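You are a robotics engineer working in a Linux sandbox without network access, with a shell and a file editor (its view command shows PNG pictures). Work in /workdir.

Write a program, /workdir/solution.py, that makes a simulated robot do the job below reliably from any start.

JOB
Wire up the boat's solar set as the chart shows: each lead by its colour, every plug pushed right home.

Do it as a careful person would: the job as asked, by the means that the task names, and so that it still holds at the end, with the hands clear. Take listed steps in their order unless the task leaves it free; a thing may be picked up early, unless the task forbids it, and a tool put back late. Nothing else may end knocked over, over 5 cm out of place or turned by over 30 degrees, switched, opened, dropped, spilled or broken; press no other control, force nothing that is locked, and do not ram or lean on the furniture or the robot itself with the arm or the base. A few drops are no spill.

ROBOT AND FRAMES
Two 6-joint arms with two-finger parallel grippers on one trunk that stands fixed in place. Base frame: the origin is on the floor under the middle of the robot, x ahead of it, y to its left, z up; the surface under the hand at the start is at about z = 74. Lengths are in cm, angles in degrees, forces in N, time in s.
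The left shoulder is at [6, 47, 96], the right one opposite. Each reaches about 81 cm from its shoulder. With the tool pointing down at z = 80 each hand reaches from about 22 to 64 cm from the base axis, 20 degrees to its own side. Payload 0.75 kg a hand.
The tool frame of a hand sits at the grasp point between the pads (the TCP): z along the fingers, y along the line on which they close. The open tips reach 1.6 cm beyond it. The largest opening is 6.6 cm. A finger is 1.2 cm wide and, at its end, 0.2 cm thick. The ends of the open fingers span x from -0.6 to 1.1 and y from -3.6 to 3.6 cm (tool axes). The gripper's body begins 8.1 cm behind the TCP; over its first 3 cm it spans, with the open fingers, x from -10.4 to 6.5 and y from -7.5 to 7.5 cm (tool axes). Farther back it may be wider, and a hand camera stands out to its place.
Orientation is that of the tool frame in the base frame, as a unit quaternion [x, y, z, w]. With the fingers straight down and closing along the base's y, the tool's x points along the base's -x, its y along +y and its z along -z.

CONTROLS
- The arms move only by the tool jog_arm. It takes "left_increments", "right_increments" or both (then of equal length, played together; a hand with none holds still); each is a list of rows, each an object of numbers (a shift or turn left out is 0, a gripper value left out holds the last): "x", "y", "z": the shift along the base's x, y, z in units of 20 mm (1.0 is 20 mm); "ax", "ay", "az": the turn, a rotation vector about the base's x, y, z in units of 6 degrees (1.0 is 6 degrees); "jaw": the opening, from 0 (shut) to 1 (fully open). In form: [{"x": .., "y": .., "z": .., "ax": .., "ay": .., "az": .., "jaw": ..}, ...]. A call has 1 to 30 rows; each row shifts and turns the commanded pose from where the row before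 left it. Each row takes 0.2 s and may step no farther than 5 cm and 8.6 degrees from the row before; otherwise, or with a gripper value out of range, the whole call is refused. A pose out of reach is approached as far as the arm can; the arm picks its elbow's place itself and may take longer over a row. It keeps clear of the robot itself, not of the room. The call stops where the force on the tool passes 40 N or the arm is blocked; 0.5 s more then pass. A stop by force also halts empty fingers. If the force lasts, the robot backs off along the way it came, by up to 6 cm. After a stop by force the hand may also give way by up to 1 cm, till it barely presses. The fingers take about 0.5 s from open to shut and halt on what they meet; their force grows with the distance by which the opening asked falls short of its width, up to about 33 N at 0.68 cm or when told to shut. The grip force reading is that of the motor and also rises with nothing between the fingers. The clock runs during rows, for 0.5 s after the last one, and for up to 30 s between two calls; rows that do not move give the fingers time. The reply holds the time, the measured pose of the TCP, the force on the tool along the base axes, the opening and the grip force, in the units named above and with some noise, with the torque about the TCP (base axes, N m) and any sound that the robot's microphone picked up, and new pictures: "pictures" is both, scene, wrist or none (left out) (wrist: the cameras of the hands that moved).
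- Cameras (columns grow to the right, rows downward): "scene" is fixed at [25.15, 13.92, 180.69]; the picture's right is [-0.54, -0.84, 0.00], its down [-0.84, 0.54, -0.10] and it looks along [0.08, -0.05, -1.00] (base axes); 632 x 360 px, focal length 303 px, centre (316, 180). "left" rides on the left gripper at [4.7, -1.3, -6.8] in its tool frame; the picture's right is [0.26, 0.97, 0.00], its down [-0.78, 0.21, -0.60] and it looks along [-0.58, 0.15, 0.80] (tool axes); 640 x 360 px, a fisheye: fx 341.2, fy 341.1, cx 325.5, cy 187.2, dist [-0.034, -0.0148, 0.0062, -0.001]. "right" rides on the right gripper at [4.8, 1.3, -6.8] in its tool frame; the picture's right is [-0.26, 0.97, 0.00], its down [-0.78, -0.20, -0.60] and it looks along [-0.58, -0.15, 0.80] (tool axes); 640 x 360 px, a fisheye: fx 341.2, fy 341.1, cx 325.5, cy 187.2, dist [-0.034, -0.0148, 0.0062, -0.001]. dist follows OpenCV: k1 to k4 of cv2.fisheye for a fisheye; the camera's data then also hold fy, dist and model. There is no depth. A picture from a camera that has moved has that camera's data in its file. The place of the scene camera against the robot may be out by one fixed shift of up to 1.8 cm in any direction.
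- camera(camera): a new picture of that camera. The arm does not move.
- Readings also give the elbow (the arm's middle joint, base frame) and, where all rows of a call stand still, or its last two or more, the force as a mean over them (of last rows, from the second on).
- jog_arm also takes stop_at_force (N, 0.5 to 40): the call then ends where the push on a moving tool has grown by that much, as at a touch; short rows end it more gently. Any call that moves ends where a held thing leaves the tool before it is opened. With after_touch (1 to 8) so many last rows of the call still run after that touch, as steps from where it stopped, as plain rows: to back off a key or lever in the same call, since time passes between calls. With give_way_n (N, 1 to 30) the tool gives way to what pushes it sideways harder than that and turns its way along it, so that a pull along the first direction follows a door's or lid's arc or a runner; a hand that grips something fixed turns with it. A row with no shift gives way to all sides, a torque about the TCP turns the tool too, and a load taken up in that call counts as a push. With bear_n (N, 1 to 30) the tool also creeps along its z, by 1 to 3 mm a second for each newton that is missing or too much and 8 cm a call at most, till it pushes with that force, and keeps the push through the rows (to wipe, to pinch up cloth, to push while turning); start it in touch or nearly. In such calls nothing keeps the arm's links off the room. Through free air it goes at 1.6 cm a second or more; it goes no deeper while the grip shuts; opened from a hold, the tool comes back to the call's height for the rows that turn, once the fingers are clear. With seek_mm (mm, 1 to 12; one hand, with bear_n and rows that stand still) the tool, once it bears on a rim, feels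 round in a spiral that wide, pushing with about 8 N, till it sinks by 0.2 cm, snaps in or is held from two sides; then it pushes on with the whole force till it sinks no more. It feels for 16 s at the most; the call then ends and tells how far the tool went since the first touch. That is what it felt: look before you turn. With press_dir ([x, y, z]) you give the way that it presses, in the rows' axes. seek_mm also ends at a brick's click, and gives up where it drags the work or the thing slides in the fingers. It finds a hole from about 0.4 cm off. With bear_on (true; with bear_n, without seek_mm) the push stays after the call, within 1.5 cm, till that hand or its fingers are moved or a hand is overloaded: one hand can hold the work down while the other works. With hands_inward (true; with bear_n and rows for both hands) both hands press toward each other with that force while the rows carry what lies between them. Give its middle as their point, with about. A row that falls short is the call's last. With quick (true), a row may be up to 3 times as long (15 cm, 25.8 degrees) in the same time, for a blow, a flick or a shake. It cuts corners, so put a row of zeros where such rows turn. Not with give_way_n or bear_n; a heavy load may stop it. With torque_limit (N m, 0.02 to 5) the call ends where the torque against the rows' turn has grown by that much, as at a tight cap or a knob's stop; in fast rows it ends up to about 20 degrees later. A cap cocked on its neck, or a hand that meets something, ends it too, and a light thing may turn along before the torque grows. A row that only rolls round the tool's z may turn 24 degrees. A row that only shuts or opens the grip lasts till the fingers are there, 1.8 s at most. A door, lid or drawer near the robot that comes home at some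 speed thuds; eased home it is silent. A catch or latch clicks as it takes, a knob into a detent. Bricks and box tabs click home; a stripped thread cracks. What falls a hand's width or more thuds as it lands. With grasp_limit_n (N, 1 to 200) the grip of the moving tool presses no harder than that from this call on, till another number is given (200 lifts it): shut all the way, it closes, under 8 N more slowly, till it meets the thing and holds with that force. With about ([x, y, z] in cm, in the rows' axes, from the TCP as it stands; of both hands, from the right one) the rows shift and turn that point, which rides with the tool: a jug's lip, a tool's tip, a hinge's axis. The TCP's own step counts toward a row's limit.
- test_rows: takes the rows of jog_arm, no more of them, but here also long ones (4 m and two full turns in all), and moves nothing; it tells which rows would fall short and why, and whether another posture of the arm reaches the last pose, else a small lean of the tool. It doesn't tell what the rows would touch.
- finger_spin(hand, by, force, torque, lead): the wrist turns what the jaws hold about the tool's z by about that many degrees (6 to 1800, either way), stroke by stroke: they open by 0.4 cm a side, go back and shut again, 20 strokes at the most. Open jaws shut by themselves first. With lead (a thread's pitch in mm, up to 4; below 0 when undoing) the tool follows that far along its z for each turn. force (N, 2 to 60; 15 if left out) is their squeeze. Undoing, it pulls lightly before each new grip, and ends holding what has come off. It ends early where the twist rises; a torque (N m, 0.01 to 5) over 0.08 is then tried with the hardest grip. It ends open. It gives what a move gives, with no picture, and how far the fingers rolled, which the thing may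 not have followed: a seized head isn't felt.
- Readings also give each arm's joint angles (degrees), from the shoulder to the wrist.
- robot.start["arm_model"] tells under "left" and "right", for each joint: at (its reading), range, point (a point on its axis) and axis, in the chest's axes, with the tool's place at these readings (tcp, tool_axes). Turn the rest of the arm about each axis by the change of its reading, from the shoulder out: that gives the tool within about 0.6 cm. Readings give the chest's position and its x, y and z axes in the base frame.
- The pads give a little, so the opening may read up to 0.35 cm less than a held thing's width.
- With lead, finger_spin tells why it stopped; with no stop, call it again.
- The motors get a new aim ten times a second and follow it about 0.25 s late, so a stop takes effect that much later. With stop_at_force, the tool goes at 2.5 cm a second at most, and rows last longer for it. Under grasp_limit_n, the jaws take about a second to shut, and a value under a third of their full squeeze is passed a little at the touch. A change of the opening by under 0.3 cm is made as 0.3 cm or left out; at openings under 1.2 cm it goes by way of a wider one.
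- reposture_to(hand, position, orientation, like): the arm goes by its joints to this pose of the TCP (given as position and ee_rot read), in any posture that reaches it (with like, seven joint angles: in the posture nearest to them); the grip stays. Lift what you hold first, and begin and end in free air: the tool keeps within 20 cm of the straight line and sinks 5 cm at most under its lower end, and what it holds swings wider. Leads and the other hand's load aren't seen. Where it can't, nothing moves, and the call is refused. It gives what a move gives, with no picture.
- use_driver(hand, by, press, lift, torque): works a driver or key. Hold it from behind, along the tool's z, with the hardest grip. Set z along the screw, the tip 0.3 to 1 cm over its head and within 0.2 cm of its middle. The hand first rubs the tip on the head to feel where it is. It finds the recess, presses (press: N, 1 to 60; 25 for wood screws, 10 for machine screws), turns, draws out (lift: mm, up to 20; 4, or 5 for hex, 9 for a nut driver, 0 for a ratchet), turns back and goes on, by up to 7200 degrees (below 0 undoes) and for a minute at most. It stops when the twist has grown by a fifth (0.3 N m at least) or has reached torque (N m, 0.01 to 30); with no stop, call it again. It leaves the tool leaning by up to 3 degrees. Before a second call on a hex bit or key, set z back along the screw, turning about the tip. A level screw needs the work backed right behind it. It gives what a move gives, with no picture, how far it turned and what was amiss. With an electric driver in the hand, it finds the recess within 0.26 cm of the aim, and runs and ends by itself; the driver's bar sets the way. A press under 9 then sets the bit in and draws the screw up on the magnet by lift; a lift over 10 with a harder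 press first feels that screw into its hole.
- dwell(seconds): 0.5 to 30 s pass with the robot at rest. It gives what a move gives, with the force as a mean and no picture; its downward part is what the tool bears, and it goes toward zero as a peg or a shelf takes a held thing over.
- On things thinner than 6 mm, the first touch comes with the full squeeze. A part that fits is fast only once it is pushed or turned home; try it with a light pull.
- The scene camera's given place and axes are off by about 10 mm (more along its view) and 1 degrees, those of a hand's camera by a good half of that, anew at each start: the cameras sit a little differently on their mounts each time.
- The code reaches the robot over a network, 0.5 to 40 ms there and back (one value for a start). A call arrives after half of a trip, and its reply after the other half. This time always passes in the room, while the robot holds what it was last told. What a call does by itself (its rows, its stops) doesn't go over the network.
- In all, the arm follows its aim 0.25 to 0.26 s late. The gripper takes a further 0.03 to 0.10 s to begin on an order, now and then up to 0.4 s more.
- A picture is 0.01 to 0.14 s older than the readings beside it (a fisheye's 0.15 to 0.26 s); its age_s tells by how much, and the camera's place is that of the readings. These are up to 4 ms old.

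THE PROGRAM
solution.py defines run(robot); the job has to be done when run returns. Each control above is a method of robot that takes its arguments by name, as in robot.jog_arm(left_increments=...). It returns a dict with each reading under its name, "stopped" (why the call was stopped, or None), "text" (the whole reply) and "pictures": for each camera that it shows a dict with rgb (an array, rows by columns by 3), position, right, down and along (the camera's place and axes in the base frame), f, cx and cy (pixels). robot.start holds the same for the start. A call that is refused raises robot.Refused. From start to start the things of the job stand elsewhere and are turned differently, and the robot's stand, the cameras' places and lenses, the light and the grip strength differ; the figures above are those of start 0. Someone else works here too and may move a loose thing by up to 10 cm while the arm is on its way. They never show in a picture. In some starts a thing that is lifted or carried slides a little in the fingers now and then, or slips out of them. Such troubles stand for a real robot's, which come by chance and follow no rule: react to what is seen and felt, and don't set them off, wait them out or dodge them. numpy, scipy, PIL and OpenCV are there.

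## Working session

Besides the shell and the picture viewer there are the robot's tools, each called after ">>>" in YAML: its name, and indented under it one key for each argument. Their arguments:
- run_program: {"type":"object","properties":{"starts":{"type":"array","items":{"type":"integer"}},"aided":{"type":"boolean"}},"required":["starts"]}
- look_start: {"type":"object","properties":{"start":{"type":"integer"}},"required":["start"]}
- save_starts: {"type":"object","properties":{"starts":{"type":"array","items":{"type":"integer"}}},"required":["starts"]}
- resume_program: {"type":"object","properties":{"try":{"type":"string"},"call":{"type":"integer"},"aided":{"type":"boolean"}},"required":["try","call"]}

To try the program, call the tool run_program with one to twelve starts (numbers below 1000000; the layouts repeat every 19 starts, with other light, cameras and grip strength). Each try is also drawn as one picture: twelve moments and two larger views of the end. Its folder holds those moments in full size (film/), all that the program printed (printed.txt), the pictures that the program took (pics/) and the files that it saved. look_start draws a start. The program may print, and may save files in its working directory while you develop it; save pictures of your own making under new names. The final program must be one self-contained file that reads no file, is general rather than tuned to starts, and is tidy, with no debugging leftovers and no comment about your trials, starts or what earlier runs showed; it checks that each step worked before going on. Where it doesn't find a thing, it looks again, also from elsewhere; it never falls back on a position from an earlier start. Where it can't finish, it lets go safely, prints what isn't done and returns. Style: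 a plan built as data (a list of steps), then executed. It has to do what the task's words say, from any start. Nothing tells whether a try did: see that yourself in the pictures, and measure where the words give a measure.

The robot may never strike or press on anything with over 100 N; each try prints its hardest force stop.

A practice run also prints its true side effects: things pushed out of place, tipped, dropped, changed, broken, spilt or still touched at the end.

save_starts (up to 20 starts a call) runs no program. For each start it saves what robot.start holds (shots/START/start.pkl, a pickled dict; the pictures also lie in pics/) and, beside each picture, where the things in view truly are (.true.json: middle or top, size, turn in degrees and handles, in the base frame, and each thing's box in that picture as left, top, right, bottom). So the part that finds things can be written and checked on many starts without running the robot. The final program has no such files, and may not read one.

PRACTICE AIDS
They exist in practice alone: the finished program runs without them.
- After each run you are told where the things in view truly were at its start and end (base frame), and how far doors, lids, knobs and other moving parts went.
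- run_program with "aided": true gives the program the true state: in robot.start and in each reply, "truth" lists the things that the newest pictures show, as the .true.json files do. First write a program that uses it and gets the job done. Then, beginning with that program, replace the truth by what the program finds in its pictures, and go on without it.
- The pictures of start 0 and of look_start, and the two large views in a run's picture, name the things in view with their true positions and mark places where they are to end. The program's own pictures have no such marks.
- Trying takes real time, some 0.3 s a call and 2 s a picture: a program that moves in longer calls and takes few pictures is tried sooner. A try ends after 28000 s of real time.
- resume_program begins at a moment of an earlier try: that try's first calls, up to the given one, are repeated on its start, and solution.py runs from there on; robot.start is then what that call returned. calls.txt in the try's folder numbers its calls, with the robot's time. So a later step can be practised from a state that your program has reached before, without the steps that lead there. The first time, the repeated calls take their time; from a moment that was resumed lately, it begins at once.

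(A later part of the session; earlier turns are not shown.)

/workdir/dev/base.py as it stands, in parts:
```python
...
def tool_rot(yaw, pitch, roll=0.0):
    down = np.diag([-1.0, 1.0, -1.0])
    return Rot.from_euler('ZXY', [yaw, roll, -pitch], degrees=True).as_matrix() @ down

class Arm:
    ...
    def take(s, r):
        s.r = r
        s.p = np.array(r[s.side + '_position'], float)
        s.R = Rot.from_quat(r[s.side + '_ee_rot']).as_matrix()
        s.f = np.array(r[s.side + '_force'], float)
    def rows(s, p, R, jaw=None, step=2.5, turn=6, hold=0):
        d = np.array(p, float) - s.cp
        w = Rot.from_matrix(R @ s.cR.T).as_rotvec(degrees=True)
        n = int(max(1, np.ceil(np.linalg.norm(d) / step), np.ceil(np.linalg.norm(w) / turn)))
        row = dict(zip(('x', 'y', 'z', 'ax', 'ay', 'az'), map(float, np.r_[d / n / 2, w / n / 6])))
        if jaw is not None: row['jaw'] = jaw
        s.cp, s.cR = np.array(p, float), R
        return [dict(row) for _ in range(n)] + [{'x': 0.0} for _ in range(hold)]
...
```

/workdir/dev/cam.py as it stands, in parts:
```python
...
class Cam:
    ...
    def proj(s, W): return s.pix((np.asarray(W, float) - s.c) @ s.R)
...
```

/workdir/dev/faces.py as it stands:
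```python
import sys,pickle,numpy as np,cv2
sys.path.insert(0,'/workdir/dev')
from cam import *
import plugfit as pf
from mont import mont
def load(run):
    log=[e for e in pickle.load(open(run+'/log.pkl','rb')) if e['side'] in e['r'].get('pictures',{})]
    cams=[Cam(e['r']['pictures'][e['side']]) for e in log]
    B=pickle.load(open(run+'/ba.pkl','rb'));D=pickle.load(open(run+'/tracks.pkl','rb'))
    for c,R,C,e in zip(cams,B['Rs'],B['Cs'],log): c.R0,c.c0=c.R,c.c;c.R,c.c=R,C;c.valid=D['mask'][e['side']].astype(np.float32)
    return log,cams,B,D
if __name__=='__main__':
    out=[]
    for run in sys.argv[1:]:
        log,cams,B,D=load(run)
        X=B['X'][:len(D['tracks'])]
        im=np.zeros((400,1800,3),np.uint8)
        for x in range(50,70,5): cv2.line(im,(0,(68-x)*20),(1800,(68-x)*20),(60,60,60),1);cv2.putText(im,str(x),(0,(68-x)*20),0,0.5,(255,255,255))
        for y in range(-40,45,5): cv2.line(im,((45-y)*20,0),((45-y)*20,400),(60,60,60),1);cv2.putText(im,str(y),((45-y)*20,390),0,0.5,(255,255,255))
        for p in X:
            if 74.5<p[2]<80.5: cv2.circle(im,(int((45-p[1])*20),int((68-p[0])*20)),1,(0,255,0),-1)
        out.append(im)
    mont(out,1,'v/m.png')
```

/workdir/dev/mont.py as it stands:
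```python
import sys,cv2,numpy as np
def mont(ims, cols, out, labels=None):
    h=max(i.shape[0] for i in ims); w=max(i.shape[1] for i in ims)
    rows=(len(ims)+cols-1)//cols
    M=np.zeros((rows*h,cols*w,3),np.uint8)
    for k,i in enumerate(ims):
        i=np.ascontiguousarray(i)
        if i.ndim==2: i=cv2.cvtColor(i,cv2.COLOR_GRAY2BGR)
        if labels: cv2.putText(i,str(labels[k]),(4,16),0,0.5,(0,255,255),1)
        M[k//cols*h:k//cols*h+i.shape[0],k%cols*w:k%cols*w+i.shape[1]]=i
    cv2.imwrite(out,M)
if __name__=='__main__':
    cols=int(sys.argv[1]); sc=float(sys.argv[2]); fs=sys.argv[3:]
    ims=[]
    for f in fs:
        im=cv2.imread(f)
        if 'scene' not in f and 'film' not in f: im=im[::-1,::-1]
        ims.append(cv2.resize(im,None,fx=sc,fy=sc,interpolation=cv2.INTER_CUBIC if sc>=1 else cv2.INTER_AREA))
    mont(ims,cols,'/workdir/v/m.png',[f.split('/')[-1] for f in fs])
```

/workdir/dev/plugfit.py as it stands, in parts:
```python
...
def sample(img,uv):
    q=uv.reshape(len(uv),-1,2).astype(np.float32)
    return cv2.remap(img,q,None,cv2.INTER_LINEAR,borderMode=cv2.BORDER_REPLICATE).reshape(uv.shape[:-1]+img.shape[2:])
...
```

View /workdir/v/m.png

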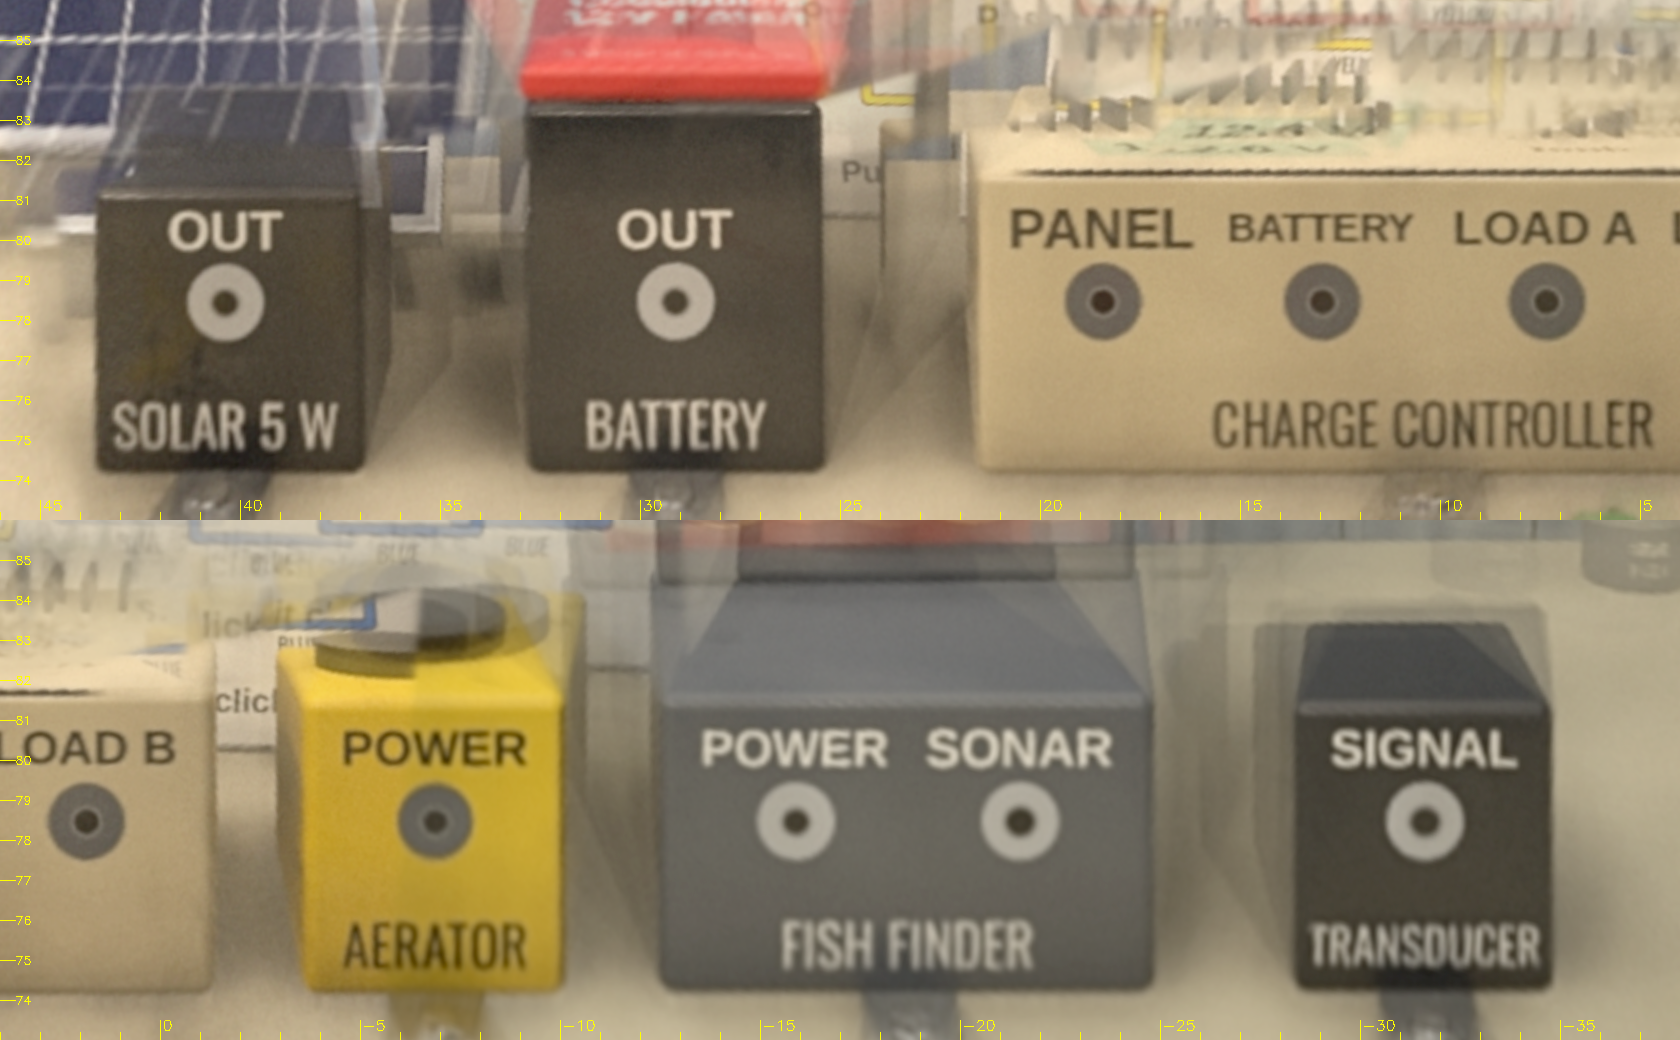

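View /workdir/v/m1.png

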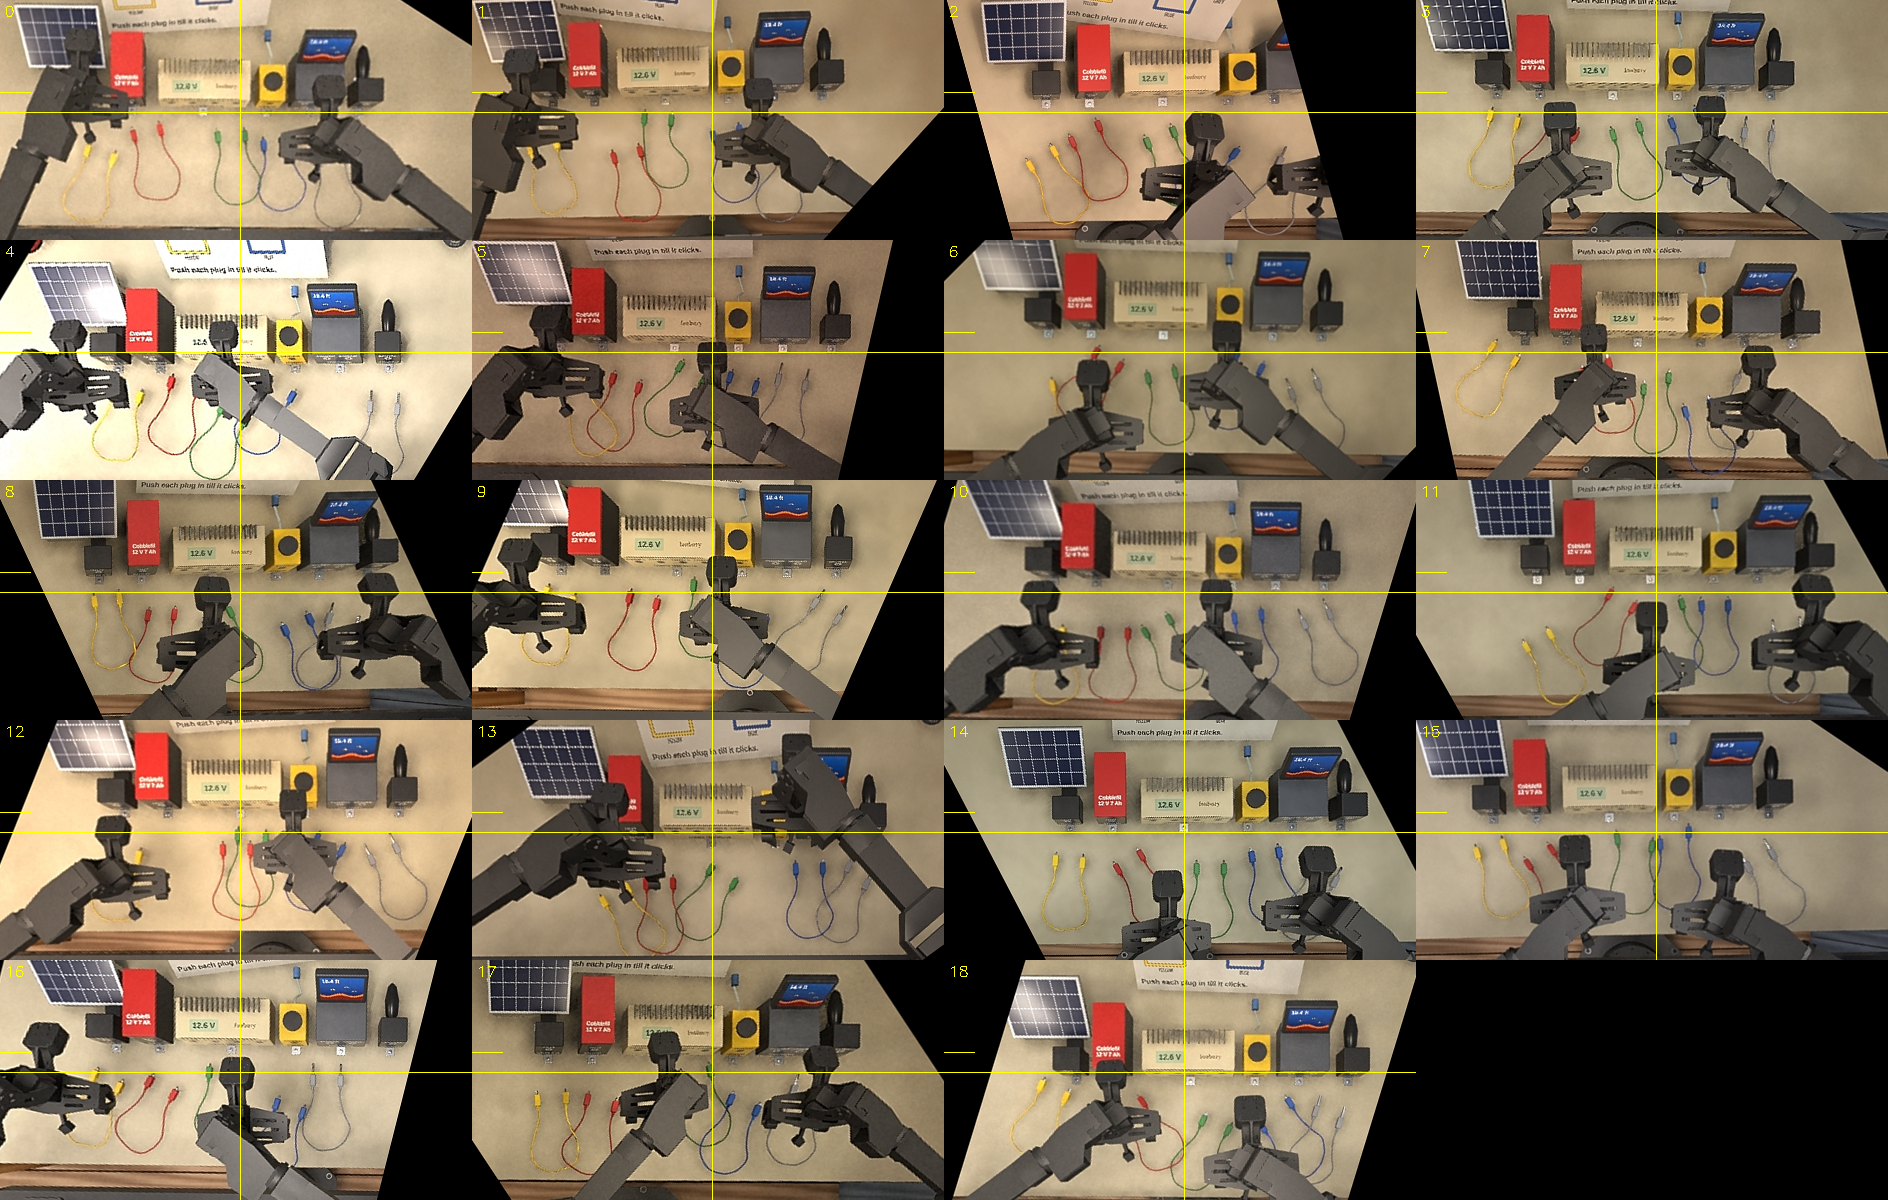

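```bash
cd /workdir; cat > dev/kin.py <<'EOF'
import numpy as np
from scipy.spatial.transform import Rotation as Rot
def rv(w): return Rot.from_rotvec(w).as_matrix()
def lg(R): return Rot.from_matrix(R).as_rotvec()
class Kin:
    def __init__(s, start, side):
        m = start['arm_model'][side]; u = [0, 1, 3, 4, 5, 6]; s.u = u
        o = np.array(start['chest position'], float)
        s.q0 = np.radians(m['at'])[u]; s.lim = np.radians(m['range'])[u]
        s.pt = np.array(m['point'])[u] + o; s.ax = np.array(m['axis'])[u]; s.ax /= np.linalg.norm(s.ax, axis=1)[:, None]
        s.p0 = np.array(m['tcp']) + o; s.R0 = Rot.from_matrix(np.array(m['tool_axes']).T).as_matrix()
    def fk(s, q):
        R, t = np.eye(3), np.zeros(3); A = []; P = []
        for a, p, E in zip(s.ax, s.pt, rv(s.ax * (q - s.q0)[:, None])):
            A.append(R @ a); P.append(R @ p + t)
            t = t + R @ (p - E @ p); R = R @ E
        p = R @ s.p0 + t; A = np.array(A)
        return p, R @ s.R0, np.vstack([np.cross(A, p - np.array(P)).T, A.T])
    def ik(s, p, R, q):
        for _ in range(30):
            pp, RR, J = s.fk(q); e = np.r_[p - pp, 20 * lg(R @ RR.T)]
            if np.abs(e).max() < 1e-4: break
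            J = J * np.r_[1, 1, 1, 20, 20, 20][:, None]
            q = q + np.clip(np.linalg.solve(J.T @ J + 0.1 * np.eye(6), J.T @ e), -.3, .3)
        return q
EOF
cat > dev/fric.py <<'EOF'
import sys; sys.path.insert(0,'/workdir/dev')
from kin import *; import pickle
np.set_printoptions(suppress=True,linewidth=200)
st=pickle.load(open('shots/0/start.pkl','rb'))
log=pickle.load(open('runs/004_start0/log.pkl','rb'))
K=Kin(st,'left'); prev=None; T=[];E=[]
for e in log:
    if e['side']!='left': continue
    r=e['r'];q=np.radians(r['left_joint angles'])[K.u]
    p=np.array(r['left_position']);R=Rot.from_quat(r['left_ee_rot']).as_matrix()
    pp,RR,J=K.fk(q)
    qm=K.ik(p,R,q);qc=K.ik(e['cp'],e['cR'],q)
    tau=J[:3].T@np.array(r['left_mean force'])/100+J[3:].T@np.array(r['left_torque'])
    print((pp-p).round(2),'dq',np.degrees(qc-qm).round(2),'move',None if prev is None else np.degrees(qc-prev).round(0),'tau',tau.round(2))
    prev=qc;T.append(tau);E.append(qc-qm)
T=np.array(T);E=np.array(E)
for j in range(6): print(j,np.polyfit(E[:,j],T[:,j],1),np.corrcoef(E[:,j],T[:,j])[0,1])
EOF
python3 dev/fric.py
```

```text
[-0.04 -0.01  0.01] dq [ 0.12  1.16 -0.52 -0.54 -0.14  0.88] move None tau [ 0.08 -0.47 -0.53 -0.04 -0.13 -0.05]
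[-0.03 -0.03  0.02] dq [ 0.01  0.93 -1.27  0.14  0.22 -0.01] move [13.  4. -6. -5.  3. 17.] tau [-0.12  0.09  1.08  0.03  0.58  0.01]
[-0.02 -0.04  0.03] dq [ 0.08  0.76 -1.27  0.36  0.4  -0.12] move [ 11.   7. -10.  -3.   5.  12.] tau [-0.16  0.19  1.3   0.04  0.71 -0.01]
[ 0.   -0.02  0.03] dq [-0.02  0.57 -1.1   0.49  0.2  -0.13] move [  8.   9. -14.  -1.   6.   8.] tau [-0.33  0.22  1.24  0.04  0.76 -0.  ]
[-0.07 -0.   -0.01] dq [ 0.04  0.65 -1.47  0.55  0.29  0.03] move [  6.  11. -18.   0.   9.   5.] tau [-0.37  0.17  1.38 -0.01  0.94 -0.04]
[-0.02 -0.02 -0.01] dq [ 0.02  0.56 -1.93  0.59  0.61  0.  ] move [  5.  15. -27.   0.  13.   2.] tau [-0.28  0.56  1.7   0.    1.33 -0.07]
[ 0.02 -0.03  0.05] dq [-0.36  1.17 -3.39  0.69  1.3  -0.73] move [-3. 11. -7.  0. -5. -2.] tau [-0.5   0.73  1.82  0.02  1.53  0.07]
[ 0.02 -0.02  0.04] dq [-0.25 -0.94 -1.16  0.6   0.51 -0.6 ] move [ -4. -12.  23.  -1. -12.  -1.] tau [ 0.21  0.06 -1.53  0.02 -1.21  0.06]
[ 0.02  0.05 -0.03] dq [-0.37 -0.82 -0.81  0.52  0.29 -0.88] move [-4. -8. 16. -1. -8. -2.] tau [ 0.36  0.22 -1.41  0.01 -1.02  0.04]
[-0.    0.03 -0.02] dq [-0.33 -0.79 -0.3   0.39 -0.02 -0.58] move [-5. -6. 12. -0. -7. -4.] tau [ 0.16  0.18 -1.36  0.   -0.89  0.05]
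[-0.01 -0.01  0.  ] dq [-0.29 -0.46 -0.68  0.5   0.14 -0.53] move [-6. -5. 10.  0. -6. -6.] tau [ 0.4   0.25 -1.23  0.04 -0.78  0.04]
[-0.02 -0.03 -0.02] dq [-0.25 -0.41 -0.39  0.16  0.04 -0.32] move [-8. -4.  8.  1. -5. -8.] tau [ 0.27  0.41 -1.09  0.02 -0.67  0.02]
[0.05 0.04 0.04] dq [-0.63 -0.3  -0.38  0.3  -0.07 -0.67] move [ -9.  -3.   5.   3.  -4. -11.] tau [ 0.17  0.31 -1.03 -0.01 -0.59 -0.01]
[ 0.01 -0.03  0.04] dq [-0.24  0.02 -0.5  -0.54  0.05  0.06] move [ -5.  -4.   2.  12.   6. -35.] tau [ 0.26  0.26 -1.06  0.09 -0.7   0.01]
[ 0.01 -0.02  0.05] dq [ 0.28  1.16 -1.56 -0.24  0.34  0.21] move [12.  4. -6. -4.  2. 15.] tau [-0.09  0.1   1.   -0.01  0.53 -0.  ]
[ 0.02 -0.01  0.02] dq [-0.12  0.72 -1.33  1.13  0.15 -0.69] move [ 13.   8. -14. -10.  11.  59.] tau [-0.2   0.24  1.25 -0.01  0.66 -0.05]
[-0.02  0.02  0.02] dq [-0.22  0.63 -1.95  1.29  0.62 -0.75] move [  8.   8. -15.   0.   8.   6.] tau [-0.08  0.12  1.31  0.    0.86 -0.06]
[0.03 0.01 0.01] dq [ 0.12  0.86 -2.2   0.49  1.09 -0.94] move [  3.   5.  -9.   5.  -1. -40.] tau [-0.22  0.15  1.34  0.05  0.9   0.05]
[-0.01 -0.05  0.06] dq [-0.04 -0.93 -0.52  1.11  0.   -1.  ] move [  9.  -9.  21. -26. -13.  49.] tau [ 0.23  0.21 -1.26 -0.12 -0.82 -0.  ]
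[ 0.01 -0.02  0.01] dq [-0.54 -0.29 -0.83  1.22 -0.02 -1.26] move [-7. -9. 17. -5. -9.  0.] tau [ 0.25  0.28 -1.12 -0.12 -0.64 -0.  ]
[-0.04  0.03  0.  ] dq [-0.56 -0.18 -0.57  1.51  0.   -2.02] move [-9. -8. 13. -5. -8. -2.] tau [ 0.38  0.36 -0.95  0.01 -0.57  0.07]
[ 0.01 -0.    0.04] dq [-0.26  0.74 -0.44 -0.26 -0.38  0.21] move [-13.  -6.  10.  -3.  -8.  -8.] tau [ 0.22  0.26 -1.01 -0.06 -0.47  0.01]
[ 0.01 -0.02  0.03] dq [ 0.28  0.81 -0.55 -0.09 -0.59  0.3 ] move [-14. -38.  -8.  45.  64. -55.] tau [0.01 0.32 0.73 0.09 0.07 0.07]
0 [-29.94749662  -0.05186777] -0.5058688973221958
1 [-1.62893977  0.23390234] -0.09699695810584463
2 [-74.11912436  -1.38831411] -0.7674444550762011
3 [-1.84418667  0.01927074] -0.3373785572475858
4 [65.86178211 -0.23433452] 0.5760181447308028
5 [-1.52064393 -0.00237347] -0.3746736437242489
```

```bash
cd /workdir; cat > solution.py <<'EOF'
import sys, os, pickle
sys.path.insert(0, '/workdir/dev')
from base import *
from kin import *
np.set_printoptions(suppress=True,linewidth=200)
def run(robot):
    log = []
    L = Arm(robot, 'left', log)
    K = Kin(robot.start, 'left')
    def show(r, tag):
        L.take(r)
        q = np.radians(r['left_joint angles'])[K.u]
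        qm = K.ik(L.p, L.R, q); qc = K.ik(L.cp, L.cR, q)
        print(tag, r['time'], (L.p-P).round(2), np.degrees(lg(L.R@R.T)).round(1), 'dq', np.degrees(qc-qm).round(2), L.f, r['left_torque'], r['stopped'])
        log.append(dict(tag=tag, qm=qm, qc=qc, r=r))
    def mv(d, tag='', hold=0):
        show(robot.jog_arm(left_increments=L.rows(L.cp+d, R, hold=hold)), tag)
    P = np.array([45, 15, 81.]); R = tool_rot(0, 25)
    mv(P-L.cp, 'go')
    for t in (0.5, 1, 3, 10): show(robot.dwell(seconds=t), 'dwell')
    for a in range(3):
        for s in [1]*6+[-1]*9+[1]*3:
            mv(np.eye(3)[a]*0.2*s, 'xyz'[a]+'%+d' % s)
    for k in range(3):
        mv(np.array([2,2,2.])*(-1)**k); mv(-np.array([2,2,2.])*(-1)**k)
        qc = K.ik(L.cp, L.cR, log[-1]['qm']); rows = []
        for i, a in enumerate(np.linspace(1, 0, 9)):
            p, Rr, _ = K.fk(qc + np.radians([0.6, 1.5, 1.5, 1, 1, 1])*a*(-1)**i)
            rows += L.rows(p, Rr, hold=0 if k == 0 else 1 if k==1 else 0)
        show(robot.jog_arm(left_increments=rows), 'dither')
    pickle.dump(log, open('log.pkl', 'wb'))
EOF
```

```text
(no output)
```

>>> run_program:
  starts: [0]

```text
start 0: the program ran to its end; ended at 76 s after 68 calls; force stops 0; side effects: none; picture: runs/005_start0/film.png
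truly, at the start (base frame, cm): yellow lead middle [26.1, 40.9, 74.3]; yellow plug middle [38.1, 40.8, 74.7], turned -108.0 degrees; yellow plug middle [35.9, 34.0, 74.7], turned -108.0 degrees; red lead middle [31.8, 22.5, 74.3]; red plug middle [42.2, 28.5, 74.7], turned -77.0 degrees; red plug middle [43.8, 21.5, 74.7], turned -77.0 degrees; green lead middle [30.8, 1.1, 74.4]; green plug middle [42.0, 6.2, 74.7], turned -82.0 degrees; green plug middle [42.3, -1.0, 74.7], turned -82.0 degrees; blue lead middle [29.3, -10.9, 74.5]; blue plug middle [39.8, -6.0, 74.7], turned -84.0 degrees; blue plug middle [41.4, -12.9, 74.7], turned -83.0 degrees; grey lead middle [24.9, -25.9, 74.3]; grey plug middle [36.6, -20.4, 74.7], turned -81.0 degrees; grey plug middle [37.8, -27.5, 74.7], turned -81.0 degrees
truly, at the end (base frame, cm): yellow lead middle [26.1, 40.9, 74.3]; yellow plug middle [38.1, 40.8, 74.7], turned -108.0 degrees; yellow plug middle [35.9, 34.0, 74.7], turned -108.0 degrees; red lead middle [31.8, 22.5, 74.3]; red plug middle [42.2, 28.5, 74.7], turned -77.0 degrees; red plug middle [43.8, 21.5, 74.7], turned -77.0 degrees; green lead middle [30.8, 1.1, 74.4]; green plug middle [42.0, 6.2, 74.7], turned -82.0 degrees; green plug middle [42.3, -1.0, 74.7], turned -82.0 degrees; blue lead middle [29.3, -10.9, 74.5]; blue plug middle [39.8, -6.0, 74.7], turned -84.0 degrees; blue plug middle [41.4, -12.9, 74.7], turned -83.0 degrees; grey lead middle [24.9, -25.9, 74.3]; grey plug middle [36.6, -20.4, 74.7], turned -81.0 degrees; grey plug middle [37.8, -27.5, 74.7], turned -81.0 degrees; wiring chart middle [80.1, 15.0, 87.3], turned -86.0 degrees
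-1.03  0.63  0.36 -0.32] [ 1.1 -2.3 -0.9] [0.03, 0.02, -0.02] None
z-1 52.1 [-0.53  0.21  0.01] [ 0.7  0.3 -0.5] dq [-0.35 -0.14 -1.08  0.71  0.43 -0.46] [ 0.8  0.1 -0.2] [0.03, 0.07, 0.0] None
z-1 52.8 [-0.48  0.17  0.01] [ 0.6  0.2 -0.6] dq [-0.34  0.06 -1.01  0.63  0.34 -0.34] [-0.9  0.   0.1] [0.05, 0.04, 0.04] None
z-1 53.6 [-0.42  0.13  0.04] [ 0.5  0.  -0.5] dq [-0.33  0.28 -0.92  0.58  0.2  -0.33] [-0.2 -0.4 -1. ] [0.07, 0.03, 0.01] None
z-1 54.3 [-0.37  0.08  0.06] [ 0.3 -0.2 -0.5] dq [-0.36  0.51 -0.9   0.7   0.16 -0.4 ] [-0.9  0.3  0.6] [0.05, 0.02, 0.02] None
z-1 55.0 [-0.32  0.    0.03] [-0.  -0.4 -0.5] dq [-0.36  0.73 -0.98  0.83  0.42 -0.65] [ 0.2 -1.1  0.9] [0.05, 0.04, 0.05] None
z-1 55.7 [-0.34  0.04 -0.2 ] [ 0.1 -0.3 -0.4] dq [-0.34  0.7  -0.94  0.67  0.27 -0.48] [0.3 0.1 2.7] [0.03, 0.04, -0.01] None
z-1 56.4 [-0.31 -0.02 -0.32] [-0.  -0.4 -0.5] dq [-0.37  0.76 -0.92  0.78  0.34 -0.59] [-0.1 -0.2  1. ] [0.06, 0.06, 0.01] None
z+1 57.2 [-0.32  0.01 -0.35] [-0.  -0.4 -0.4] dq [-0.35  0.51 -1.    0.98  0.59 -0.96] [-0.1  0.1  0.3] [-0.03, -0.07, -0.06] None
z+1 57.9 [-0.42  0.11 -0.39] [ 0.2 -0.1 -0.2] dq [-0.34  0.29 -1.05  0.77  0.49 -0.91] [-1.4  0.8  0.9] [-0.04, 0.01, 0.03] None
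z+1 58.6 [-0.47  0.18 -0.43] [ 0.5  0.  -0.1] dq [-0.39 -0.02 -1.03  0.99  0.35 -1.15] [-0.2 -0.4  0.1] [-0.02, -0.02, -0.04] None
 59.5 [1.16 2.46 0.55] [ 1.3  1.  -0.2] dq [-0.41 -0.87 -1.55  1.01  0.53 -1.15] [-0.2  0.8 -2.3] [-0.02, -0.04, -0.02] None
 60.4 [-0.23  0.3  -0.01] [ 0.1 -0.2 -0.1] dq [-0.03  0.52 -1.09  0.74  0.46 -0.66] [-0.7  1.5  0.2] [0.07, 0.06, 0.01] None
dither 64.0 [-0.46  0.5  -0.47] [ 0.7 -0.1  0.1] dq [-0.22  0.17 -1.53  1.51  0.47 -1.68] [-0.2  1.5 -0.9] [-0.03, -0.05, 0.01] None
 64.9 [-2.47 -1.42 -2.1 ] [ 0.6 -0.1  0.1] dq [-0.17  0.71 -1.69  1.14  0.23 -1.27] [-3.2  3.3  1.1] [0.05, 0.01, -0.01] None
 65.8 [-0.74  0.53 -1.37] [1.3 0.7 0. ] dq [-0.4  -0.92 -1.44  1.41  0.53 -1.73] [ 1.3 -1.2 -2.5] [-0.04, -0.02, 0.02] None
dither 71.1 [-0.36  0.46 -0.54] [ 0.7 -0.1  0.1] dq [-0.16 -0.05 -1.27  1.47  0.47 -1.59] [ 0.3  0.2 -0.4] [-0.04, -0.01, -0.01] None
 72.0 [1.1  2.49 0.37] [ 1.3  0.8 -0.1] dq [-0.5  -0.96 -1.9   1.67  0.95 -2.01] [-0.1 -0.2 -3.4] [-0.01, -0.01, -0.02] None
 73.0 [-0.36  0.45 -0.21] [ 0.7 -0.1  0. ] dq [-0.16  0.35 -1.22  1.13  0.1  -1.06] [-2.6  3.1  1.4] [0.03, 0.06, -0.02] None
dither 76.5 [-0.59  0.48 -0.61] [ 0.7  0.  -0.1] dq [-0.31  0.11 -1.72  1.51  0.66 -1.62] [ 0.9  0.5 -0.4] [0.05, 0.04, 0.01] None
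```

```bash
cd /workdir; cat $(ls -d runs/* | tail -1)/printed.txt | head -48
```

```text
go 3.1 [-0.5   0.68 -0.02] [0.6 0.3 0. ] dq [ 0.06  0.95 -1.75  0.41  0.11 -0.28] [-2.9  2.6  1.4] [0.04, 0.04, 0.0] None
dwell 4.2 [-0.46  0.62 -0.08] [ 0.6  0.2 -0.1] dq [ 0.02  0.8  -1.66  0.62  0.2  -0.39] [-2.4  3.1  0.9] [0.04, 0.05, 0.0] None
dwell 5.7 [-0.44  0.6  -0.07] [ 0.5  0.  -0.1] dq [ 0.01  0.83 -1.74  0.8   0.4  -0.59] [-3.4  3.3  2.2] [0.03, 0.02, -0.01] None
dwell 9.2 [-0.41  0.55 -0.07] [ 0.5  0.  -0.1] dq [-0.    0.75 -1.58  0.75  0.33 -0.54] [-1.7  2.3  1.9] [0.03, 0.03, -0.04] None
dwell 19.7 [-0.36  0.47 -0.04] [ 0.4  0.  -0.1] dq [ 0.01  0.69 -1.4   0.6   0.33 -0.39] [-1.8  1.3  0.8] [0.03, -0.03, -0.05] None
x+1 20.4 [-0.36  0.46 -0.05] [ 0.5  0.  -0.1] dq [-0.22  0.83 -1.69  0.82  0.27 -0.81] [-3.3  3.   1.4] [-0.03, 0.01, -0.03] None
x+1 21.2 [-0.22  0.31 -0.08] [ 0.4  0.  -0.4] dq [-0.36  0.76 -1.63  0.77  0.37 -0.69] [-2.9  2.   1.1] [-0.05, -0.03, 0.0] None
x+1 21.9 [-0.07  0.33 -0.15] [ 0.4  0.  -0.4] dq [-0.39  0.75 -1.79  0.89  0.51 -0.86] [-4.2  2.4  1.5] [-0.01, -0.02, 0.01] None
x+1 22.6 [ 0.1   0.27 -0.14] [ 0.4  0.  -0.4] dq [-0.47  0.73 -1.74  0.88  0.45 -0.91] [-3.2  2.5  0.9] [0.0, -0.01, 0.04] None
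x+1 23.3 [ 0.32  0.28 -0.1 ] [ 0.4  0.  -0.4] dq [-0.43  0.78 -1.72  0.83  0.41 -0.82] [-2.7  3.5  1. ] [-0.02, -0.02, 0.01] None
x+1 24.0 [ 0.56  0.21 -0.08] [ 0.3  0.  -0.4] dq [-0.42  0.73 -1.59  0.69  0.44 -0.69] [-3.1  3.   1.1] [-0.07, -0.03, -0.02] None
x-1 24.8 [ 0.57  0.21 -0.08] [ 0.3  0.  -0.4] dq [-0.23  0.52 -1.17  0.51  0.34 -0.32] [-1.7  2.   0.3] [-0.01, 0.0, -0.01] None
x-1 25.5 [ 0.61  0.19 -0.07] [ 0.3 -0.1 -0.3] dq [-0.07  0.27 -0.71  0.52  0.24 -0.22] [ 0.7 -1.1  0.2] [0.03, 0.07, -0.04] None
x-1 26.2 [ 0.52  0.31 -0.18] [ 0.4 -0.1 -0. ] dq [ 0.09  0.09 -0.64  0.65  0.25 -0.42] [ 1.2 -1.6  0.5] [0.03, 0.04, 0.01] None
x-1 26.9 [ 0.32  0.38 -0.31] [ 0.5  0.  -0. ] dq [ 0.15 -0.05 -0.65  0.64  0.25 -0.38] [ 2.1 -1.6  0. ] [0.07, 0.04, 0.03] None
x-1 27.6 [ 0.12  0.51 -0.55] [0.6 0.2 0. ] dq [ 0.27 -0.27 -0.78  0.71  0.45 -0.41] [ 2.1 -2.1 -0.3] [0.04, 0.05, 0.03] None
x-1 28.4 [-0.14  0.53 -0.7 ] [ 0.8  0.4 -0.1] dq [ 0.23 -0.48 -0.68  0.56  0.26 -0.19] [ 3.1 -2.7 -2. ] [-0.01, 0.02, 0.0] None
x-1 29.1 [-0.37  0.47 -0.8 ] [0.8 0.4 0.1] dq [ 0.14 -0.65 -0.62  0.66  0.29 -0.5 ] [ 3.  -2.8 -1.8] [0.07, 0.08, 0.0] None
x-1 29.8 [-0.57  0.51 -0.93] [1.  0.5 0.1] dq [ 0.14 -0.87 -0.49  0.67  0.11 -0.5 ] [ 2.9 -4.  -2.6] [0.05, 0.07, 0.03] None
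x-1 30.5 [-0.84  0.55 -0.92] [1.  0.5 0.1] dq [ 0.11 -0.75 -0.7   0.74  0.18 -0.61] [ 2.8 -3.1 -2.2] [0.04, 0.04, -0.02] None
x+1 31.2 [-0.84  0.54 -0.92] [1.  0.5 0.1] dq [-0.09 -0.56 -1.05  0.91  0.25 -0.98] [ 2.7 -2.8 -2.1] [0.05, 0.06, 0.03] None
x+1 32.0 [-0.86  0.52 -0.92] [ 1.1  0.5 -0. ] dq [-0.31 -0.35 -1.45  1.08  0.34 -1.26] [ 0.  -0.5 -2.2] [0.0, -0.01, 0.02] None
x+1 32.7 [-0.82  0.49 -0.88] [ 1.   0.6 -0.1] dq [-0.41 -0.14 -1.72  0.89  0.44 -1.12] [-1.5  0.4 -1. ] [-0.06, -0.05, 0.02] None
y+1 33.4 [-0.79  0.51 -0.87] [ 1.   0.5 -0.2] dq [-0.57 -0.32 -1.39  0.99  0.31 -1.19] [ 0.  -0.3 -1.5] [0.0, -0.03, 0.06] None
y+1 34.1 [-0.66  0.55 -0.83] [ 0.9  0.5 -0.2] dq [-0.56 -0.53 -0.88  0.74  0.14 -1.03] [ 1.6 -2.3 -2.1] [0.02, 0.04, 0.09] None
y+1 34.8 [-0.55  0.72 -0.91] [ 0.7  0.5 -0.1] dq [-0.45 -0.74 -0.68  0.68  0.28 -1.03] [ 2.6 -3.4 -1.8] [-0.01, 0.03, 0.07] None
y+1 35.6 [-0.58  0.94 -0.95] [ 0.7  0.5 -0.2] dq [-0.46 -0.73 -0.8   0.77  0.39 -1.02] [ 3.1 -3.8 -0.9] [-0.01, 0.03, 0.09] None
y+1 36.3 [-0.62  1.15 -0.91] [ 0.7  0.5 -0.2] dq [-0.49 -0.64 -0.89  0.78  0.38 -1.06] [ 3.5 -3.2 -2.6] [-0.01, 0.04, 0.06] None
y+1 37.0 [-0.56  1.3  -0.93] [ 0.7  0.5 -0.2] dq [-0.48 -0.78 -0.69  0.74  0.32 -0.99] [ 3.  -3.5 -3.1] [-0.02, 0.01, 0.04] None
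y-1 37.7 [-0.56  1.31 -0.93] [ 0.7  0.5 -0.2] dq [-0.28 -0.56 -1.09  0.82  0.56 -0.94] [ 0.8 -3.2 -2.5] [-0.06, -0.01, -0.01] None
y-1 38.4 [-0.58  1.37 -0.9 ] [ 1.   0.6 -0.1] dq [-0.1  -0.34 -1.41  0.79  0.46 -0.73] [ 0.8  0.5 -1.8] [-0.04, -0.01, 0.01] None
y-1 39.2 [-0.47  1.3  -0.78] [0.9 0.5 0.1] dq [ 0.07 -0.16 -1.48  0.87  0.43 -0.83] [-1.7  1.5 -1.2] [-0.06, -0.05, 0.02] None
y-1 39.9 [-0.36  1.21 -0.62] [0.8 0.4 0.2] dq [ 0.27  0.09 -1.59  0.84  0.52 -0.71] [-1.6  2.  -0.6] [-0.02, -0.03, -0.01] None
y-1 40.6 [-0.4   0.91 -0.47] [0.8 0.2 0.2] dq [ 0.07  0.25 -1.6   1.12  0.38 -1.07] [-1.7  3.   0.3] [0.0, -0.01, -0.03] None
y-1 41.3 [-0.34  0.72 -0.3 ] [0.6 0.  0.1] dq [ 0.17  0.51 -1.72  1.07  0.56 -0.96] [-1.9  3.   0.3] [-0.01, -0.01, -0.07] None
y-1 42.0 [-0.24  0.45 -0.12] [0.4 0.  0.2] dq [ 0.22  0.6  -1.42  0.73  0.34 -0.65] [-2.9  3.1  1.3] [-0.07, -0.03, -0.05] None
y-1 42.8 [-0.28  0.28 -0.18] [0.4 0.  0.1] dq [ 0.22  0.61 -1.6   0.82  0.5  -0.66] [-3.2  3.5 -0.1] [-0.01, -0.02, -0.05] None
y-1 43.5 [-0.28  0.09 -0.24] [ 0.5  0.  -0. ] dq [ 0.23  0.56 -1.65  0.87  0.62 -0.61] [-3.3  3.6  0.8] [-0.03, 0.0, -0.06] None
y+1 44.2 [-0.32  0.01 -0.19] [ 0.5  0.  -0. ] dq [-0.06  0.36 -1.15  0.73  0.24 -0.67] [-1.2  1.1  0.3] [0.06, 0.01, 0.03] None
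y+1 44.9 [-0.36 -0.04 -0.26] [ 0.4  0.  -0.1] dq [-0.27  0.1  -0.83  0.67  0.23 -0.71] [ 2.  -1.9  0.3] [0.02, 0.04, 0.06] None
y+1 45.6 [-0.47  0.07 -0.4 ] [ 0.4  0.  -0.4] dq [-0.44 -0.03 -0.91  0.84  0.4  -0.85] [ 1.7 -2.1 -0.4] [0.03, 0.02, 0.03] None
z+1 46.4 [-0.49  0.13 -0.42] [ 0.5  0.  -0.3] dq [-0.44 -0.26 -1.04  1.14  0.59 -1.17] [ 2.3 -2.4 -1.8] [-0.04, -0.01, 0.01] None
z+1 47.1 [-0.56  0.2  -0.45] [ 0.8  0.3 -0.3] dq [-0.44 -0.5  -1.05  1.05  0.52 -1.12] [ 1.6 -2.6 -2.1] [-0.04, -0.02, -0.04] None
z+1 47.8 [-0.6   0.22 -0.49] [ 0.9  0.5 -0.3] dq [-0.43 -0.8  -1.    0.92  0.55 -1.06] [ 2.3 -1.5 -2.8] [-0.03, -0.04, -0.02] None
z+1 48.5 [-0.61  0.27 -0.31] [ 0.9  0.5 -0.3] dq [-0.4  -0.75 -1.13  0.96  0.64 -1.08] [ 2.1 -2.3 -3.1] [-0.05, -0.06, 0.01] None
z+1 49.2 [-0.61  0.31 -0.14] [ 0.9  0.5 -0.3] dq [-0.36 -0.74 -1.23  1.    0.73 -1.1 ] [ 1.5 -2.  -2.7] [-0.08, -0.06, 0.01] None
z+1 50.0 [-0.67  0.33 -0.07] [ 1.1  0.7 -0.3] dq [-0.42 -0.9  -1.2   1.    0.59 -1.03] [ 0.6 -1.8 -2.3] [0.0, -0.05, -0.02] None
z-1 50.7 [-0.66  0.33 -0.05] [ 1.1  0.6 -0.3] dq [-0.42 -0.65 -1.14  0.84  0.33 -0.81] [ 1.5 -1.9 -1.9] [0.03, 0.04, 0.02] None
```

```bash
cd /workdir; cat > dev/fric2.py <<'EOF'
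import sys; sys.path.insert(0,'/workdir/dev')
from kin import *; import pickle
np.set_printoptions(suppress=True,linewidth=200)
st=pickle.load(open('shots/0/start.pkl','rb'))
log=pickle.load(open('runs/005_start0/log.pkl','rb'))
K=Kin(st,'left'); T=[];E=[];T2=[]
for e in log:
    r=e['r'];_,_,J=K.fk(e['qm'])
    T.append(J[:3].T@np.array(r['left_force'])/100+J[3:].T@np.array(r['left_torque']));E.append(e['qc']-e['qm'])
    T2.append(J[3:].T@np.array(r['left_torque']))
T=np.array(T);E=np.array(E);T2=np.array(T2)
for j in range(6): print(j,np.polyfit(E[:,j],T[:,j],1).round(2),np.corrcoef(E[:,j],T[:,j])[0,1].round(2),T[:,j].min().round(2),T[:,j].max().round(2),'| torque only',np.corrcoef(E[:,j],T2[:,j])[0,1].round(2))
print(J.round(2)); print(K.pt,K.p0)
F=np.array([np.r_[e['r']['left_force'],e['r']['left_torque']] for e in log])
A=np.c_[np.degrees(E[:,:3]),np.ones(len(E))]
print(np.linalg.lstsq(A,F,rcond=None)[0].round(2))
EOF
python3 dev/fric2.py
```

```text
0 [-25.71  -0.06] -0.35 -0.6 0.99 | torque only 0.39
1 [-30.47   0.26] -0.63 -1.32 1.66 | torque only 0.12
2 [-115.07   -2.28] -0.87 -1.6 1.78 | torque only 0.43
3 [2.39 0.  ] 0.11 -0.16 0.25 | torque only -0.17
4 [2.46 0.  ] 0.01 -0.85 0.83 | torque only -0.59
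5 [-1.48 -0.02] -0.31 -0.06 0.09 | torque only -0.31
[[-31.52 -10.73 -25.97 -10.08  -6.02   0.  ]
 [-38.42  11.35  27.48  -3.85  18.87   0.01]
 [ -0.   -49.3  -28.25  -4.74  -2.57   0.  ]
 [  0.     0.73   0.73  -0.52   0.86  -0.42]
 [  0.     0.69   0.69   0.55   0.33  -0.01]
 [ -1.     0.    -0.     0.66   0.4    0.91]]
[[  5.99  47.    91.21]
 [  5.99  47.    96.01]
 [ 12.85  43.97 125.66]
 [ 31.13  35.88 126.2 ]
 [ 40.28  31.84 126.46]
 [ 40.06  31.92 115.99]] [ 39.88  31.99 106.49]
[[-0.26  1.3   0.1   0.02  0.02 -0.05]
 [-1.97  1.96  2.52  0.02  0.02 -0.01]
 [ 2.98 -3.41  0.45  0.05  0.06  0.03]
 [ 3.51 -3.94  0.02  0.07  0.09  0.03]]
```

```bash
cd /workdir; cat > dev/rings0.py <<'EOF'
import sys; sys.path.insert(0,'/workdir/dev')
from faces import *
from scipy.optimize import least_squares
np.set_printoptions(suppress=True,linewidth=200)
Y=[40.35,29.1,18.45,12.95,7.35,1.85,-6.85,-15.9,-21.5,-31.6]
for run in ['runs/004_start0','runs/004_start9']:
    im=np.load(run+'/ortho.npy').astype(np.float32);S=40;out=[]
    for y in Y:
        c=np.array([(46-y)*S-.5,(86-78.5)*S-.5])
        for it in range(3):
            a=np.linspace(0,2*np.pi,60,endpoint=False);n=np.c_[np.cos(a),np.sin(a)]
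            r=np.arange(0.6,1.25,0.01)*S
            pr=pf.sample(im,c+r[None,:,None]*n[:,None]);g=np.linalg.norm(pr[:,6:]-pr[:,:-6],axis=2)
            q=c+r[3:-3][g.argmax(1)][:,None]*n
            o=least_squares(lambda x:np.linalg.norm(q-x[:2],axis=1)-x[2],np.r_[c,38],loss='cauchy').x;c=o[:2]
        r=np.arange(0,1.2,0.025)*S
        prof=pf.sample(im,c+r[None,:,None]*n[:,None]).mean((0,2))
        out.append([46-(c[0]+.5)/S,86-(c[1]+.5)/S,o[2]/S])
        if run[-1]=='9' and y in (29.1,12.95,-15.9,-21.5):print(y,prof.round().astype(int))
    out=np.array(out);m=out[2:6,0].mean();print(m,(out[:,0]-m).round(2),out[:,1].round(2),out[:,2].round(3),sep='\n')
EOF
python3 dev/rings0.py
cat > dev/pluggeo.py <<'EOF'
import sys; sys.path.insert(0,'/workdir/dev')
from faces import *
out=[]
run='runs/004_start9'
log,cams,B,D=load(run)
for (x,y,yaw),i in [((45.2,15.4,-13),9),((45.6,37.2,-19),13),((46.9,22.4,-13),15)]:
  for z in (74.75,75.5):
    c=cams[i];S=100
    Rw=Rot.from_euler('z',yaw,degrees=True).as_matrix()
    u=(np.arange(700)-350)/S;v=(np.arange(260)-130)/S
    P=np.array([x,y,z])+u[None,:,None]*Rw[:,0]-v[:,None,None]*Rw[:,1]
    im=cv2.remap(c.rgb[...,::-1].copy(),c.proj(P).astype(np.float32),None,cv2.INTER_CUBIC)
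    for k in np.arange(-3,3.1,.5): cv2.line(im,(int(350+k*S),0),(int(350+k*S),20 if k%1 else 40),(255,0,0))
    out.append(im)
mont(out,2,'v/m.png')
EOF
python3 dev/pluggeo.py
```

```text
10.213242299198791
[ 30.23  18.97   8.29   2.81  -2.81  -8.29 -16.99 -25.99 -31.58 -41.67]
[78.4  78.43 78.44 78.45 78.45 78.46 78.47 78.49 78.49 78.49]
[0.945 0.951 0.969 0.967 0.968 0.97  0.946 0.958 0.958 0.958]
29.1 [ 39  39  39  38  38  38  37  37  38  41  48  59  74  90 105 119 130 137 142 145 146 146 146 145 145 145 145 145 145 145 145 146 146 146 145 142 133 120 103  84  67  55  48  45  45  46  46  47]
12.95 [ 32  32  32  32  31  30  30  29  30  33  38  47  58  68  75  77  75  72  68  66  64  64  64  64  64  64  64  64  64  64  64  63  63  62  62  65  70  78  89 101 112 120 126 128 129 129 128 128]
-15.9 [ 33  33  33  33  32  32  33  34  38  43  52  62  74  87 100 111 121 128 133 137 139 140 140 140 140 140 140 140 140 141 141 141 141 140 138 133 126 118 108  97  87  79  72  68  65  64  64  64]
-21.5 [ 32  32  32  31  31  30  29  29  30  32  36  43  52  63  76  89 101 112 121 129 134 138 140 141 141 141 141 141 141 142 142 142 142 141 138 133 127 118 108  98  87  79  72  67  64  63  63  63]
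10.131035218815807
[ 30.22  18.97   8.29   2.81  -2.81  -8.29 -17.01 -26.03 -31.64 -41.76]
[78.44 78.46 78.46 78.46 78.46 78.46 78.47 78.47 78.47 78.47]
[0.953 0.96  0.962 0.96  0.964 0.961 0.945 0.965 0.964 0.965]
```

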